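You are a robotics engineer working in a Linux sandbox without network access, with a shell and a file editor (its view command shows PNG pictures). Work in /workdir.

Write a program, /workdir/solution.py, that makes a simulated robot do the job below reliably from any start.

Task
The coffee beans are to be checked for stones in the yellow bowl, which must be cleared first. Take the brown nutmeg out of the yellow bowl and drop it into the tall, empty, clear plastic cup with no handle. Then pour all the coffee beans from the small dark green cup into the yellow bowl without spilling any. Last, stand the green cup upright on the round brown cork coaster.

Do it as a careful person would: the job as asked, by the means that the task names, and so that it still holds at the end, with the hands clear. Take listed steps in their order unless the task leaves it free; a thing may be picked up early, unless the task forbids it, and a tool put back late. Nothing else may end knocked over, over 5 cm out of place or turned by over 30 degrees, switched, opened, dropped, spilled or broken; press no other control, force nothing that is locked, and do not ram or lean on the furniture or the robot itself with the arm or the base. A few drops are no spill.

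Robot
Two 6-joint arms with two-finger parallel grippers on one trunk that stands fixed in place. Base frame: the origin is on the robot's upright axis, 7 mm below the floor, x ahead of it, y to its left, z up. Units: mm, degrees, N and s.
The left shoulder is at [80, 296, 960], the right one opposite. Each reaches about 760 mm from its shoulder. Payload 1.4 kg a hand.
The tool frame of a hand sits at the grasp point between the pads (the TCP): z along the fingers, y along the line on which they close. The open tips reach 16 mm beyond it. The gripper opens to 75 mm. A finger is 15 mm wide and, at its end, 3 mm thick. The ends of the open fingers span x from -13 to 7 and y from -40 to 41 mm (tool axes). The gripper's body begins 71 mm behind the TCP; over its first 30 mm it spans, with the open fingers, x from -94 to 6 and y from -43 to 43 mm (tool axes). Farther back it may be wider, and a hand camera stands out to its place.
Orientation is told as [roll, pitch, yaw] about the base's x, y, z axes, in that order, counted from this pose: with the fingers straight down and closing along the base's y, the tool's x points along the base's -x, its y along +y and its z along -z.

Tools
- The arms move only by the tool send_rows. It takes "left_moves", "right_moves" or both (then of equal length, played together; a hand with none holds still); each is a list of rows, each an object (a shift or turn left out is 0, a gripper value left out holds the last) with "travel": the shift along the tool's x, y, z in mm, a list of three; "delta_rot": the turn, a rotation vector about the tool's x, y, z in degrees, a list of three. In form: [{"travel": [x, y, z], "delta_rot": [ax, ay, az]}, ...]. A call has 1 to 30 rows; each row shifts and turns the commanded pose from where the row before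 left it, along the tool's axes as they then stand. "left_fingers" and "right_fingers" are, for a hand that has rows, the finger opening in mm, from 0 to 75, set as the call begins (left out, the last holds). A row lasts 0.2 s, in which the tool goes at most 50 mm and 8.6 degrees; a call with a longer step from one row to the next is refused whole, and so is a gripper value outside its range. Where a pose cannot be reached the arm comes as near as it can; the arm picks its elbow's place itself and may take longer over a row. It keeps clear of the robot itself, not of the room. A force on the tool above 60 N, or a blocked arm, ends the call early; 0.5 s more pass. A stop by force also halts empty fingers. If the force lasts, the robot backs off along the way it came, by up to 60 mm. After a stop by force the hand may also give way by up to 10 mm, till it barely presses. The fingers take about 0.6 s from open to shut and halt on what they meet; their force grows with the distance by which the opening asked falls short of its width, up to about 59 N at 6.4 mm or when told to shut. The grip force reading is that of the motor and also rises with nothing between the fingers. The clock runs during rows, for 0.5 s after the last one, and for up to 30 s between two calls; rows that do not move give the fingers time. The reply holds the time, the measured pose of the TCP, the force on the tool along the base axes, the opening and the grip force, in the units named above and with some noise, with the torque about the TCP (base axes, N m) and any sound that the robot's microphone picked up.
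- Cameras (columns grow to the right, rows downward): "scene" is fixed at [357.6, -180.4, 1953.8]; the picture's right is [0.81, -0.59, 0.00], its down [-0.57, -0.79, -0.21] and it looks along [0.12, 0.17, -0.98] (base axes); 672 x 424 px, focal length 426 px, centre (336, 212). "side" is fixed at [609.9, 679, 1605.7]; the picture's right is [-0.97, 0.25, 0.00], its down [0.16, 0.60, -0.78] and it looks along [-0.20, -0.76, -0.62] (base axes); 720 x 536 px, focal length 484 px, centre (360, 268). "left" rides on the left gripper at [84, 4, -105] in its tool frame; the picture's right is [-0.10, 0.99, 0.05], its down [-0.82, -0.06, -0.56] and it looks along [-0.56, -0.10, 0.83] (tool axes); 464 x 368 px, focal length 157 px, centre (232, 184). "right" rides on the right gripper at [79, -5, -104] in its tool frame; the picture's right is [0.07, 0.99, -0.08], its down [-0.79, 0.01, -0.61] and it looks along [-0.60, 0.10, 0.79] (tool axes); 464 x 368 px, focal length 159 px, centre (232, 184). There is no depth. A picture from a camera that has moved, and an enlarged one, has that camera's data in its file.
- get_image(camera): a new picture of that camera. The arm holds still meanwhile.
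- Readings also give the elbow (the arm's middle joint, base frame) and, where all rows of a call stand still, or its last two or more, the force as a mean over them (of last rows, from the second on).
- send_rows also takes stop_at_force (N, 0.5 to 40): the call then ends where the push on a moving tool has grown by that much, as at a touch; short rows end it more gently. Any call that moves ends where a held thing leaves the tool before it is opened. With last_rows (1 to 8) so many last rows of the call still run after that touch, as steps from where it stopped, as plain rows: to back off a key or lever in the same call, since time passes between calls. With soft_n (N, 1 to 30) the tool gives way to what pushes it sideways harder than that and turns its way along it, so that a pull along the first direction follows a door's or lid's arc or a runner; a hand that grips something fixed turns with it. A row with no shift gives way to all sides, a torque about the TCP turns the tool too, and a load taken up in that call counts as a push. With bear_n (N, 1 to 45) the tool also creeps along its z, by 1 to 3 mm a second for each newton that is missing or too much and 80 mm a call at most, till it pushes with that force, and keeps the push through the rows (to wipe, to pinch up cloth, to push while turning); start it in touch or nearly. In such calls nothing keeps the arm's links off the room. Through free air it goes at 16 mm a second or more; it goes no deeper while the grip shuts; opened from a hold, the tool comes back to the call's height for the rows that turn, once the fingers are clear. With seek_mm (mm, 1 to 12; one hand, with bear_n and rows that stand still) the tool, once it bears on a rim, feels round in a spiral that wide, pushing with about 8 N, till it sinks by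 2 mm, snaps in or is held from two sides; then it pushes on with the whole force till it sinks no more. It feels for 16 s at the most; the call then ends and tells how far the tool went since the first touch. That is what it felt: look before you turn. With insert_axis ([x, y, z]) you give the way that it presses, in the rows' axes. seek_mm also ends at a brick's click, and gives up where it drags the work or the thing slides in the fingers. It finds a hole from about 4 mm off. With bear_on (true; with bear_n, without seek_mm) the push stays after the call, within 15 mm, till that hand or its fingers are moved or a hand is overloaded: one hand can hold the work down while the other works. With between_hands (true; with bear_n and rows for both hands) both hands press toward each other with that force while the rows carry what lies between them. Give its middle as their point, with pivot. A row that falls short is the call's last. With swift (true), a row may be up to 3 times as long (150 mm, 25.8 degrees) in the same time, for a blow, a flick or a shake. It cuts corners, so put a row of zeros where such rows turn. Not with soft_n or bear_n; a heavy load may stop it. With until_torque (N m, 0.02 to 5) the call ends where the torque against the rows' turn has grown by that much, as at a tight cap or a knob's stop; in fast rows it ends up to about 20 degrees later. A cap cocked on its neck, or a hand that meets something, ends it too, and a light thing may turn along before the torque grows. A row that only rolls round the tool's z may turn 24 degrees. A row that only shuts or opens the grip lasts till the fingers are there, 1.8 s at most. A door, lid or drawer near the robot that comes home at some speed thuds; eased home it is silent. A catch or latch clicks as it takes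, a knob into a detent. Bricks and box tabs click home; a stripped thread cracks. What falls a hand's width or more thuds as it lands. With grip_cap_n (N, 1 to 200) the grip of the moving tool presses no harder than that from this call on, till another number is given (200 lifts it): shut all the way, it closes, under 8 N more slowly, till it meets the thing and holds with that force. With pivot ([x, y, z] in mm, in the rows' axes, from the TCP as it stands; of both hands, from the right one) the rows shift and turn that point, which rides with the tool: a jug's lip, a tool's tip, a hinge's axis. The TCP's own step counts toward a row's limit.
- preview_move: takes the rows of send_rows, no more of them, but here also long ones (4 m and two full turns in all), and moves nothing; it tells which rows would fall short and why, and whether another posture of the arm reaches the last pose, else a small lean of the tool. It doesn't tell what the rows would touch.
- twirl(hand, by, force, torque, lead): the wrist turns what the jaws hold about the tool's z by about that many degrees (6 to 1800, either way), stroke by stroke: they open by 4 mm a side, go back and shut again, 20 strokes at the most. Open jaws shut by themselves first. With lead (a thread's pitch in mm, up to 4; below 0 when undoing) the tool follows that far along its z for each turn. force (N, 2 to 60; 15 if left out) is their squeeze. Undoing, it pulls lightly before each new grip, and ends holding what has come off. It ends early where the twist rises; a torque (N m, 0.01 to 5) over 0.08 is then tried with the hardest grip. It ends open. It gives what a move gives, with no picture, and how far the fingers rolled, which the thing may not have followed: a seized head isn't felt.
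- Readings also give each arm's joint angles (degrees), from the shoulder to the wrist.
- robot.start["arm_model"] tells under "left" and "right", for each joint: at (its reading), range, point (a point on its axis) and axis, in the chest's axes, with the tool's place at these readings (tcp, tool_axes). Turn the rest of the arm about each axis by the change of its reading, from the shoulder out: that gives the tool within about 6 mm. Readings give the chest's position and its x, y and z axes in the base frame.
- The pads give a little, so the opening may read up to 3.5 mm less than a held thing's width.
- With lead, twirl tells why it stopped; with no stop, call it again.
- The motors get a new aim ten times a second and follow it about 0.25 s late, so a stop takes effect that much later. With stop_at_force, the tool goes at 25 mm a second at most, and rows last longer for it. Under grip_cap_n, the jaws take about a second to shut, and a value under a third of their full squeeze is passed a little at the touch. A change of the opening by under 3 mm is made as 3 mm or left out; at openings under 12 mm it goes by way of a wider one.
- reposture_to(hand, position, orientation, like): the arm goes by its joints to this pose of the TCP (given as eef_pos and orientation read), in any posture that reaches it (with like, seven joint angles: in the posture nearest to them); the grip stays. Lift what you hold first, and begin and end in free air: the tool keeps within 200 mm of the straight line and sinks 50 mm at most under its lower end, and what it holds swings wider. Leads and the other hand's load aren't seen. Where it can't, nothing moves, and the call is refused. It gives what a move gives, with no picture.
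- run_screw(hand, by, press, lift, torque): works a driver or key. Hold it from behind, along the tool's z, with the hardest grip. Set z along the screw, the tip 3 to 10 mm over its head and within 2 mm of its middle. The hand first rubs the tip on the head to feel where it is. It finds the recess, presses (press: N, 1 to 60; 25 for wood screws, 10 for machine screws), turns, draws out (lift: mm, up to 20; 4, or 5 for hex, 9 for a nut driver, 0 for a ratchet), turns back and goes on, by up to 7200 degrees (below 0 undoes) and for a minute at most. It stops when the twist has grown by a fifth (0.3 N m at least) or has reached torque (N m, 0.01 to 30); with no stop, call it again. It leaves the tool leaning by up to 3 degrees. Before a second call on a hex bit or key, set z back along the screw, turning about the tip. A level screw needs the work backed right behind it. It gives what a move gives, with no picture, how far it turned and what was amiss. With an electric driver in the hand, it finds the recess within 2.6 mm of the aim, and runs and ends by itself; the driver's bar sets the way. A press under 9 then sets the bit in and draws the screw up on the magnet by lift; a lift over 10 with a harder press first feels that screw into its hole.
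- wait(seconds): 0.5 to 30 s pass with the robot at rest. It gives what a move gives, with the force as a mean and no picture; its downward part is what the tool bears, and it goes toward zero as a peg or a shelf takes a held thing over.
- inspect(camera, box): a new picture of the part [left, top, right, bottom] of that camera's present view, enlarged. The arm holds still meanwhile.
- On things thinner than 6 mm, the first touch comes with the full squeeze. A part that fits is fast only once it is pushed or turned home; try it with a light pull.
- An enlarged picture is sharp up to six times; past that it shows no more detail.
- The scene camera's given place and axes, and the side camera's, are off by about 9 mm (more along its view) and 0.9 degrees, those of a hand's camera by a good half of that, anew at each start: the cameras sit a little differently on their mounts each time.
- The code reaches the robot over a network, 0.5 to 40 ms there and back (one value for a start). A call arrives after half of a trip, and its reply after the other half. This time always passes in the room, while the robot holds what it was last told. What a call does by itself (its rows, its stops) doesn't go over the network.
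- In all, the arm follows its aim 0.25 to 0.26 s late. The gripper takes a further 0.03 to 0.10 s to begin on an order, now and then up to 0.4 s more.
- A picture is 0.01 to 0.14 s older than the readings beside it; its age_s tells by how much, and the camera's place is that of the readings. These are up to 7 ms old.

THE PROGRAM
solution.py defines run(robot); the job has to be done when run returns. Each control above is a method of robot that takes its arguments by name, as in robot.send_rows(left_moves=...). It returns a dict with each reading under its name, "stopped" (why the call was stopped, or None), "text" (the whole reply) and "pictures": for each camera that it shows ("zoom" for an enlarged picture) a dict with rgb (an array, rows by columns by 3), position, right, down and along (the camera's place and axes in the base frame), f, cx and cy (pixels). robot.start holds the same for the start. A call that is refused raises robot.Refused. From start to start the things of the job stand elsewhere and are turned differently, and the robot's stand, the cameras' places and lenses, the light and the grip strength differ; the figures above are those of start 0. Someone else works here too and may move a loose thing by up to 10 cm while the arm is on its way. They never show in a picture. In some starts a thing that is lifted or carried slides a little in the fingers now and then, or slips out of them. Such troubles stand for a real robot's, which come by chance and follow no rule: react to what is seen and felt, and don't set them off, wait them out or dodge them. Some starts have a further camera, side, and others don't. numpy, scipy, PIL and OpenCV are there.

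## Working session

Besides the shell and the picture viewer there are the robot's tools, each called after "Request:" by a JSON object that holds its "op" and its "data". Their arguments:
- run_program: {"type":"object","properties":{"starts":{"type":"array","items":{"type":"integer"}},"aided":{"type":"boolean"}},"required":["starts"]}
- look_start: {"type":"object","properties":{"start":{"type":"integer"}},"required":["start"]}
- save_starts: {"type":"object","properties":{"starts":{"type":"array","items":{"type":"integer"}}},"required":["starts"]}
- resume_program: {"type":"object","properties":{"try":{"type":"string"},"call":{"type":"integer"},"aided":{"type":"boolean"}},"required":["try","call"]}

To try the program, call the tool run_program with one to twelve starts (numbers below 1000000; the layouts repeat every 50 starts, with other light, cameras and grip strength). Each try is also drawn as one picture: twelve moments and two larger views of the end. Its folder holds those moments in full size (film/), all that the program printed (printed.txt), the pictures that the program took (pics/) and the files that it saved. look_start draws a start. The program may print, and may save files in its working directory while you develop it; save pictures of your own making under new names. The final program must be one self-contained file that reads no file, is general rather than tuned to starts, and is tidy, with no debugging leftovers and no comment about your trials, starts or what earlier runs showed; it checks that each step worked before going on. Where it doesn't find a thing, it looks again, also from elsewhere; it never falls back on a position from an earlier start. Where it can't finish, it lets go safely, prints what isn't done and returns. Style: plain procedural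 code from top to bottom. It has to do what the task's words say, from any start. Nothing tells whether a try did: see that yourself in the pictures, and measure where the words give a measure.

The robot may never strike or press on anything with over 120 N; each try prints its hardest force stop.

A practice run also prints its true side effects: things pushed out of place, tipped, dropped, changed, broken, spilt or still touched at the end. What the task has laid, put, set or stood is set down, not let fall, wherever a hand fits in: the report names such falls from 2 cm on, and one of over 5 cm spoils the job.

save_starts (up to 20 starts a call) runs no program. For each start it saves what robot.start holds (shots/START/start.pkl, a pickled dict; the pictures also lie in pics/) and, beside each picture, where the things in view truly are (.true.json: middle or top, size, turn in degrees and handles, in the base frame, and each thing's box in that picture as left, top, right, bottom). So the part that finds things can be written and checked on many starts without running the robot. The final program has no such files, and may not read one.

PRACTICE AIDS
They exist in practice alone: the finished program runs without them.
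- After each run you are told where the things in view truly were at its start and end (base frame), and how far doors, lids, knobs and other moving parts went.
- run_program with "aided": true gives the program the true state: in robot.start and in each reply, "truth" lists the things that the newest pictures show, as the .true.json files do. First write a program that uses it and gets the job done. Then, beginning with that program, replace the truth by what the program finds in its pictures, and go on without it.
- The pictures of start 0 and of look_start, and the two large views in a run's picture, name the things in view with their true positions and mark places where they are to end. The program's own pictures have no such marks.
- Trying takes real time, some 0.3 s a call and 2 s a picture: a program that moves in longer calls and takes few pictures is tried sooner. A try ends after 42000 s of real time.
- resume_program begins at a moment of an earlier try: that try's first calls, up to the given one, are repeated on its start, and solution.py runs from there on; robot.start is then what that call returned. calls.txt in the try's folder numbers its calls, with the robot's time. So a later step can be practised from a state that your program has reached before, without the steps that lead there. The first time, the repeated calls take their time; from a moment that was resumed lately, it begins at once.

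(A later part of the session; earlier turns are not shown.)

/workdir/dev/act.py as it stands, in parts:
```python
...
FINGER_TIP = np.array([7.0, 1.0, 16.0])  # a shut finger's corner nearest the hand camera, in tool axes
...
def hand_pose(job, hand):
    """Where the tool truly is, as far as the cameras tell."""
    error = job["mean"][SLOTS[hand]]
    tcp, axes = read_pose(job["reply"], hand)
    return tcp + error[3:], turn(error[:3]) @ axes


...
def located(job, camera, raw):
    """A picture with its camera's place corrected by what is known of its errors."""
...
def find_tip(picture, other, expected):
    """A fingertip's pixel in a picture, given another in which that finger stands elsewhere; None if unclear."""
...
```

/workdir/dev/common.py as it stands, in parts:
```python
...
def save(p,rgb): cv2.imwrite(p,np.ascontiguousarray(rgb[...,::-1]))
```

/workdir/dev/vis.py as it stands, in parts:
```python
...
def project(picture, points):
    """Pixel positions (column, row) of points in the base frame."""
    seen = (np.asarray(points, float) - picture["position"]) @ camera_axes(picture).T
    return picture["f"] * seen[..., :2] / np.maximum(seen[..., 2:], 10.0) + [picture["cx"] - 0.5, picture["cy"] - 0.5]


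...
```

```bash
cd /workdir/dev; cat harness.py; cat e3.py; cat off.py; cat common.py; cat search.py; cat t3.py
```

```text
# ======== development harness
import pickle as _pk, traceback as _tb, types as _ty, time as _time
np.set_printoptions(precision=1, suppress=True, linewidth=220)
_L = {"f": None, "T": {}, "pics": [], "n": 0, "job": None}
def _log(*a):
    print(*a, file=_L["f"], flush=True)
def _true(n):
    t = _L["T"].get({"bowl": "yellow bowl", "cup": "coffee bean cup", "shaker": "shaker cup"}.get(n, n))
    return None if t is None else np.array(t["centre"])
def _wrap(robot, name):
    def call(**kw):
        r = getattr(robot, name)(**kw); _L["n"] += 1
        for t in r.get("truth") or []:
            o = _L["T"].get(t["name"])
            if o and t["centre"][2] > 800 and t["name"] not in ("coffee bean cup", "nutmeg") and np.linalg.norm(np.array(o["centre"]) - t["centre"]) > 2: _log("   !! moved", t["name"], o["centre"], t["centre"])
            _L["T"][t["name"]] = t
        if name == "send_rows":
            h = "left" if "left_moves" in kw else "right"
            extra = [l for l in r["text"].split("\n") if not l.startswith(("left_", "right_", "t:", "chest", "left joints", "right joints"))]
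            p, R = read_pose(r, h); a = _L["job"]["aims"][h]; c = _L["T"].get("coffee bean cup")
            _log(f"#{_L['n']} {h[0]} t{r['t']} n{len(kw[h+'_moves'])}", p.round().astype(int), "e", p - a[0], "q", np.delete(np.round(r[h + "_joint angles"]), 2).astype(int), "F", np.round(r[h + "_wrist_force"]).astype(int), "w", r[h + "_width"], r[h + "_grasp_force"],
                 {k: v for k, v in kw.items() if "moves" not in k} or "", r["stopped"] or "", extra or "", "" if c is None else f"cup{np.array(c['centre']).astype(int)}/{c['tilt']}")
        for k, p in (r.get("pictures") or {}).items():
            j = _L["job"]
            _L["pics"].append({"n": _L["n"], "cam": kw.get("camera"), "pic": p, "truth": dict(_L["T"]), "job": _pk.loads(_pk.dumps({k: ({a: b for a, b in v.items() if a not in ("pictures", "truth")} if k == "reply" else v) for k, v in j.items() if k != "robot"}))})
        return r
    return call
_new_job, _look, _fuse, _run = new_job, look, fuse, run
def new_job(robot):
    _L["job"] = _new_job(robot); return _L["job"]
def fuse(*a):
    r = _fuse(*a); _L["costs"].append(round(r[2])); return r
def look(job, camera, *a, **k):
    _L["costs"] = []; p = _look(job, camera, *a, **k); m = job["mean"]
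    _log(f"#{_L['n']} LOOK", camera, " ".join(f"{n}({f['match']:.2f}){foot(job, n)[:2] - (0 if _true(n) is None else _true(n)[:2])}x{m[SLOTS[n]][2]:.3f}" for n, f in p["shows"].items()), "z", round(m[0], 1), "err", m[SLOTS[camera]], _L["costs"])
    return p
def _short(v):
    if isinstance(v, np.ndarray): return str(v) if v.size < 8 else "arr"
    if isinstance(v, dict): return "{" + ",".join(f"{k}:{_short(x)}" for k, x in v.items()) + "}" if len(v) < 9 and "rgb" not in v else "."
    if isinstance(v, (tuple, list)): return "(" + ",".join(map(_short, v)) + ")" if len(v) < 6 else f"list{len(v)}"
    return f"{v:.2f}" if isinstance(v, (float, np.floating)) else str(v)[:40]
def _trace(name):
    f = globals()[name]
    def g(*a, **k):
        t = _time.process_time(); r = f(*a, **k); _log("  ==", name, _short(a[1:]), "->", _short(r), f"{_time.process_time()-t:.1f}s"); return r
    globals()[name] = g
for _n in "calibrate_mount settle find_nutmeg find_shaker take_nutmeg drop_nutmeg take_cup cup_in_hand pour set_cup_down plan_grip plan_pour beans_in_cup nutmeg_in_shaker choose_route free_spot".split():
    if _n in globals(): _trace(_n)
def run(robot):
    _L["f"] = open("log.txt", "w"); _L["T"] = {t["name"]: t for t in robot.start.get("truth") or []}
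    proxy = _ty.SimpleNamespace(start=robot.start, Refused=robot.Refused, **{n: _wrap(robot, n) for n in ("send_rows", "get_image", "inspect", "wait", "preview_move")})
    try:
        _run(proxy)
    except Exception:
        _log(_tb.format_exc()); print(_tb.format_exc()[-600:])
    finally:
        _pk.dump(_L["pics"], open("pics.pkl", "wb"))
def run(robot):
    job=new_job(robot)
    look(job,'scene')
    for h in HANDS:
        p,R=job['aims'][h]; b=job['arms'][h]['base']
        a=(np.array([p[0],p[1],1025]),R); c=(np.array([p[0],p[1],1100]),attitude(heading_to(job,h,p),27)); d=(np.array([270,b[1],1100]),attitude(0,27))
        send(job,h,straight((p,R),a)+straight(a,c)+straight(c,d))
        calibrate_mount(job,h); _log(job['mounts'][h])
    look(job,'scene'); look(job,'right'); look(job,'left')
    h='left'; lean=55
    def goal(back,up):
        f=foot(job,'cup'); hd=heading_to(job,h,f); R=attitude(hd,lean); fw=turn([0,0,hd])[:,0]
        return f+UP*(46+up)-fw*(4+back),R
    def rel():
        p,R=hand_pose(job,h); _log('   cup in tool',R.T@(foot(job,'cup')+46*UP-p))
    for back,up in((70,90),(65,25),(32,0),(0,0)):
        move(job,h,*goal(back,up),mm=30 if up else 10); settle(job,h,*goal(back,up),within=5 if up>30 else 1.5)
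        look(job,h); rel()
        if up<30: look(job,h,foot(job,'cup')+body([(52,-12),(52,80)]),['cup']); rel(); settle(job,h,*goal(back,up),within=1.5); rel()
    shoot(job,'side',foot(job,'cup')+body([(90,0),(90,100)]))
    set_fingers(job,h,0,25,rows=5)
    p,G=hand_pose(job,h); f0=foot(job,'cup'); tcp=p-f0
    shoot(job,h); shoot(job,'side',foot(job,'cup')+body([(90,0),(90,100)]))
    move(job,h,p+UP*70,G,mm=15); shoot(job,h)
    hd=heading_to(job,h,f0); bowl=foot(job,'bowl')
    phi=hd-65; d0=turn([0,0,phi])[:,0]; ax=np.cross(UP,d0); lip=d0*34+UP*65
    def pose(t,yaw,z):
        C=turn([0,0,yaw])@turn(ax*t); d=turn([0,0,yaw])@d0
        return bowl+UP*z-12*d+C@(tcp-lip),C@G
    Z=150
    best=max(np.arange(-150,60,5.),key=lambda y:min(slack(job,h,*pose(t,y,Z)) for t in(80,100,120,135)))
    _log('yaw',best,[slack(job,h,*pose(t,best,Z)) for t in(0,20,40,60,80,100,120,135)])
    y0=heading_to(job,h,bowl)-hd
    move(job,h,*pose(0,y0,Z+10),mm=20)
    follow(job,h,[pose(t,y0+(best-y0)*t/70,Z) for t in np.arange(2.5,71,2.5)])
    for t in range(80,136,8):
        follow(job,h,[pose(u,best,Z) for u in np.linspace(t-8,t,5)[1:]])
        shoot(job,'side',bowl+body([(130,0),(130,200)]))
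    follow(job,h,[pose(t,y0+(best-y0)*min(t,70)/70,Z) for t in np.arange(124,-1,-4)])
    move(job,h,p+UP*70,G); move(job,h,p,G,mm=10); set_fingers(job,h,75); move(job,h,*goal(60,10),mm=10)
    shoot(job,'scene',bowl+body([(150,0)]))
from common import *
import time,sys,types,os
for f in ('kin.py','vis.py','act.py','plan.py','steps.py'):
    if os.path.exists(f): exec(compile(open(f).read(),f,'exec'))
np.set_printoptions(precision=1,suppress=True,linewidth=220)
NM={'bowl':'yellow bowl','cup':'coffee bean cup','coaster':'coaster'}
def room(s):
    T=truth(s);b=np.array(T['yellow bowl']['centre']);R=turn([0,0,T['yellow bowl']['yaw']+86])
    return {n:((b+R@(np.array(p+(0,))-[557,-72,0]))[:2],r,h) for n,p,r,h in[('tin',(519,497),45,90),('jug',(716,478),52,150),('handle',(640,473),15,130),('roll',(884,289),58,240),('frother',(812,-419),60,150)]}
def scene_job(s):
    d=start(s);job=new_job(types.SimpleNamespace(start=d,get_image=lambda camera:d))
    p=look(job,'scene');job['shaker']=sight_shaker(p,table_height(job))[0];job['clutter']=map_clutter(job,p)
    return job,p
import json,pickle,glob,numpy as np,cv2
def start(s): return pickle.load(open(f'/workdir/shots/{s}/start.pkl','rb'))
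def truth(s):
    out={}
    for f in sorted(glob.glob(f'/workdir/shots/{s}/pics/000_*.true.json')):
        for t in json.load(open(f))['things']:
            if t['centre'][2]>800:
                if 'scene' in f or t['name'] not in out: out[t['name']]=t
    return out
def save(p,rgb): cv2.imwrite(p,np.ascontiguousarray(rgb[...,::-1]))
from common import *
from kin import *
import sys
np.set_printoptions(precision=0,suppress=True,linewidth=200)
def hand_balls(w):
    h=w/2;B=[]
    for s in(-1,1):
        B+=[(1,s*(h+1),11,6),(-3,s*(h+4),-20,10),(-35,s*(h+4),-25,10)]+[(x,s*(h+18),-52,9) for x in(0,-22,-44,-66,-86)]
    B+=[(x,y,-75,12) for x in(-84,-44,-4) for y in(-33,-11,11,33)]+[(-78,0,-92,16)]+[(-44,0,z,32) for z in(-105,-135,-166)]+[(x,0,-112,7) for x in(0,20,40,60)]+[(90,0,-113,17)]
    return np.array(B,float)
def need_lift(P,r,bowl,sh,z0,m):
    # lift so that each ball clears table, bowl, shaker
    rr=r+m
    d=np.linalg.norm(P[...,:2]-bowl,axis=-1)
    floor=np.interp(d+rr*.7,[30,56,67,75,83],[4,17,31,45,61])*(d<85)+rr
    rim=np.where(abs(d-84)<rr,61+np.sqrt(np.maximum(rr**2-(d-84)**2,0)),0)
    ds=np.maximum(np.linalg.norm(P[...,:2]-sh,axis=-1)-50,0)
    s=np.where(ds<rr,150+np.sqrt(np.maximum(rr**2-ds**2,0)),0)
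    return (np.maximum(np.maximum(floor,rim),s)+z0-P[...,2]).max(-1)
arms={h:build_arm(start(0),h) for h in HANDS}
tilts=np.array([60,80,95,105,115,125,135.])
def search(h,bowl,sh,z0,theta):
    G=attitude(0,theta); B=hand_balls(68); tcp=np.array([-4,0,48.])
    ring=np.array([[np.cos(a),np.sin(a),0] for a in np.linspace(0,6.283,12,endpoint=False)])
    pts=np.vstack([B[:,:3]@G.T+tcp,ring*34+[0,0,63],ring*27+[0,0,2]]);r=np.r_[B[:,3],[2]*24]
    ph,ps,ti=np.meshgrid(np.arange(-120,121,10.),np.arange(-180,180,10.),tilts,indexing='ij')
    f=lambda a:np.stack([np.cos(np.radians(a)),np.sin(np.radians(a)),0*a],-1)
    C=(Rotation.from_rotvec((ps[...,None]*UP).reshape(-1,3),degrees=True)*Rotation.from_rotvec((f(ph+90)*ti[...,None]).reshape(-1,3),degrees=True)).as_matrix().reshape(ph.shape+(3,3))
    lip=f(ph)*34+[0,0,65]; best=None
    tow=arms[h]['base'][:2]-bowl;tow=np.r_[tow/np.linalg.norm(tow),0]
    for short in(0,15,30):
        o=np.r_[bowl,z0]-12*f(ph+ps)+short*tow-np.einsum('...ij,...j->...i',C,lip)
        P=o[...,None,:]+np.einsum('...ij,kj->...ki',C,pts)
        L=need_lift(P,r,bowl,sh,z0,12)
        p=o+C@tcp+L[...,None]*UP;R=C@G
        q,sp,J=solve_arm(arms[h],p,R)
        A=np.stack([J[...,1,:],J[...,1,:]*.7+J[...,0,:]*.3,J[...,2,:]],-2)
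        ok=((arm_slack(arms[h],p,R)>4)&(need_lift(A,np.array([45,45,40]),bowl,sh,z0,12)<10)).all(-1)
        cost=np.where(ok,L[...,2:6].mean(-1)+short*.8,1e9);i=np.unravel_index(cost.argmin(),cost.shape)
        if cost[i]<1e9 and(best is None or cost[i]<best[0]): best=(cost[i],f'short {short} phi {ph[i][0]:.0f} head {ps[i][0]:.0f} lip {L[i][2:]} q125 {q[i][5][3:]}')
for s in [18,2,0,26,41,1,12,8,40,4,36]:
    T=truth(s);b=np.array(T['yellow bowl']['centre'][:2]);sh=np.array(T['shaker cup']['centre'][:2]);z0=T['yellow bowl']['foot_top_z'][0]
    for h in(HANDS if s in(4,36) else ['left']):
        for th in(45,58,-42): print(s,h,int(np.linalg.norm(b-arms[h]['base'][:2])),th,search(h,b,sh,z0,th))
exec(open('off.py').read())
a=build_arm(start(0),'left');q=np.array([20,30,80,-40,50,100.]);p,R=tool_pose(a,q);print(solve_arm(a,p[0],R[0])[0], solve_arm(a,np.array([400,300,900.]),attitude(0,0))[2])
ims=[]
for s in [0,2,4,5,6,8,10,18,22,28,31,35,38,39,40,47,49,57]:
    t=time.time();job,p=scene_job(s)
    G=np.stack(np.meshgrid(np.arange(200,1000,4.),np.arange(-760,760,4.),indexing='ij'),-1)-2
    u=project(p,np.dstack([G,0*G[...,0]+table_height(job)])).astype(np.float32);im=cv2.remap(p['rgb'],u[...,0],u[...,1],1)
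    for (top,g),c in zip(job['clutter'],[(0,0,255),None,(0,255,0),None,(255,0,255),None]):
        if c: cv2.drawContours(im,cv2.findContours(cv2.resize((g==0).astype(np.uint8),None,fx=2,fy=2,interpolation=0),cv2.RETR_LIST,1)[0],-1,c,1)
    cv2.putText(im,str(s),(3,12),0,.5,(255,255,0));ims.append(im)
print(time.time()-t)
save('m.png',cv2.resize(np.vstack([np.hstack(ims[i:i+3]) for i in range(0,18,3)]),None,fx=1.2,fy=1.2))
```

View /workdir/start0/pics/000_scene.png

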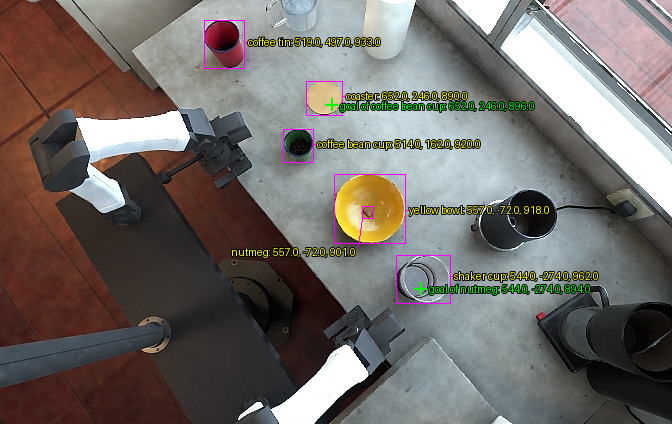

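View /workdir/start0/pics/000_side.png

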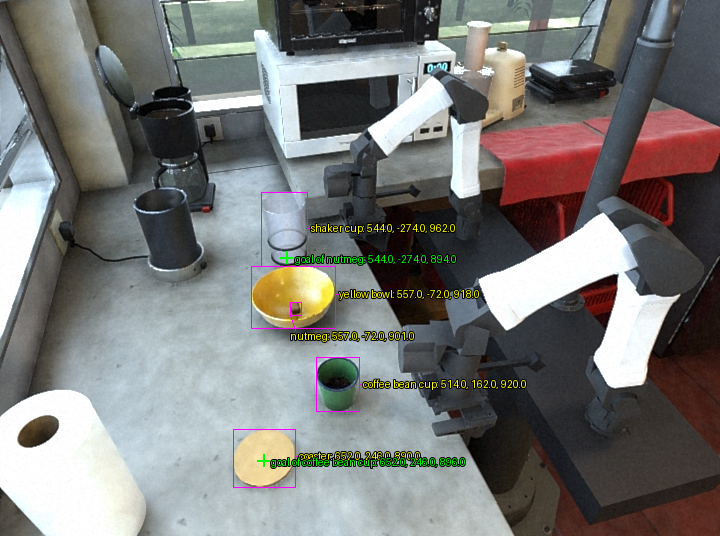

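```bash
cd /workdir/dev; cat > t4.py <<'E'
exec(open('off.py').read())
P=pickle.load(open('/workdir/runs/006_start13/pics.pkl','rb'))
for i,e in enumerate(P[:8]): print(i,e['n'],e['cam'],e['pic']['rgb'].shape,e['pic']['f'])
ims=[]
for i,h in((1,'left'),(3,'right')):
    job=P[i+1]['job'];shut=located(P[i]['job'],h,P[i]['pic']);wide=located(job,h,P[i+1]['pic'])
    tcp,axes=hand_pose(job,h);tips = tcp + ((FINGER_TIP + [0, 37.5, 0]) * [[1, -1, 1], [1, 0, 1], [1, 1, 1]]) @ axes.T
    pairs = ((wide, shut), (shut, wide), (wide, shut));ex=project(wide,tips)
    print(ex,[find_tip(*pair, pixel) for pair, pixel in zip(pairs, ex)])
    a,b=shut['rgb'].copy(),wide['rgb'].copy()
    for u in ex:
        for im in(a,b): cv2.circle(im,tuple(u.astype(int)),3,(255,0,0),1)
    ims.append(np.hstack([a,b]))
save('m.png',np.vstack([cv2.resize(i,(1000,400)) for i in ims]))
E
python3 t4.py
```

```text
0 1 scene (424, 672, 3) 582.5
1 4 left (368, 464, 3) 551.4
2 6 left (368, 464, 3) 556.7
3 9 right (368, 464, 3) 572.3
4 11 right (368, 464, 3) 577.8
5 12 scene (424, 672, 3) 582.5
6 13 right (368, 464, 3) 163.3
7 14 left (368, 464, 3) 158.8
[[ 76.6 185.5]
 [231.2 180.6]
 [388.2 175.6]] [None, None, array([383.5, 176.5])]
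[[ 82.6 168. ]
 [240.2 178.3]
 [392.6 188.2]] [array([ 85.5, 147.5]), array([234.5, 163.5]), array([381.5, 168.5])]
```

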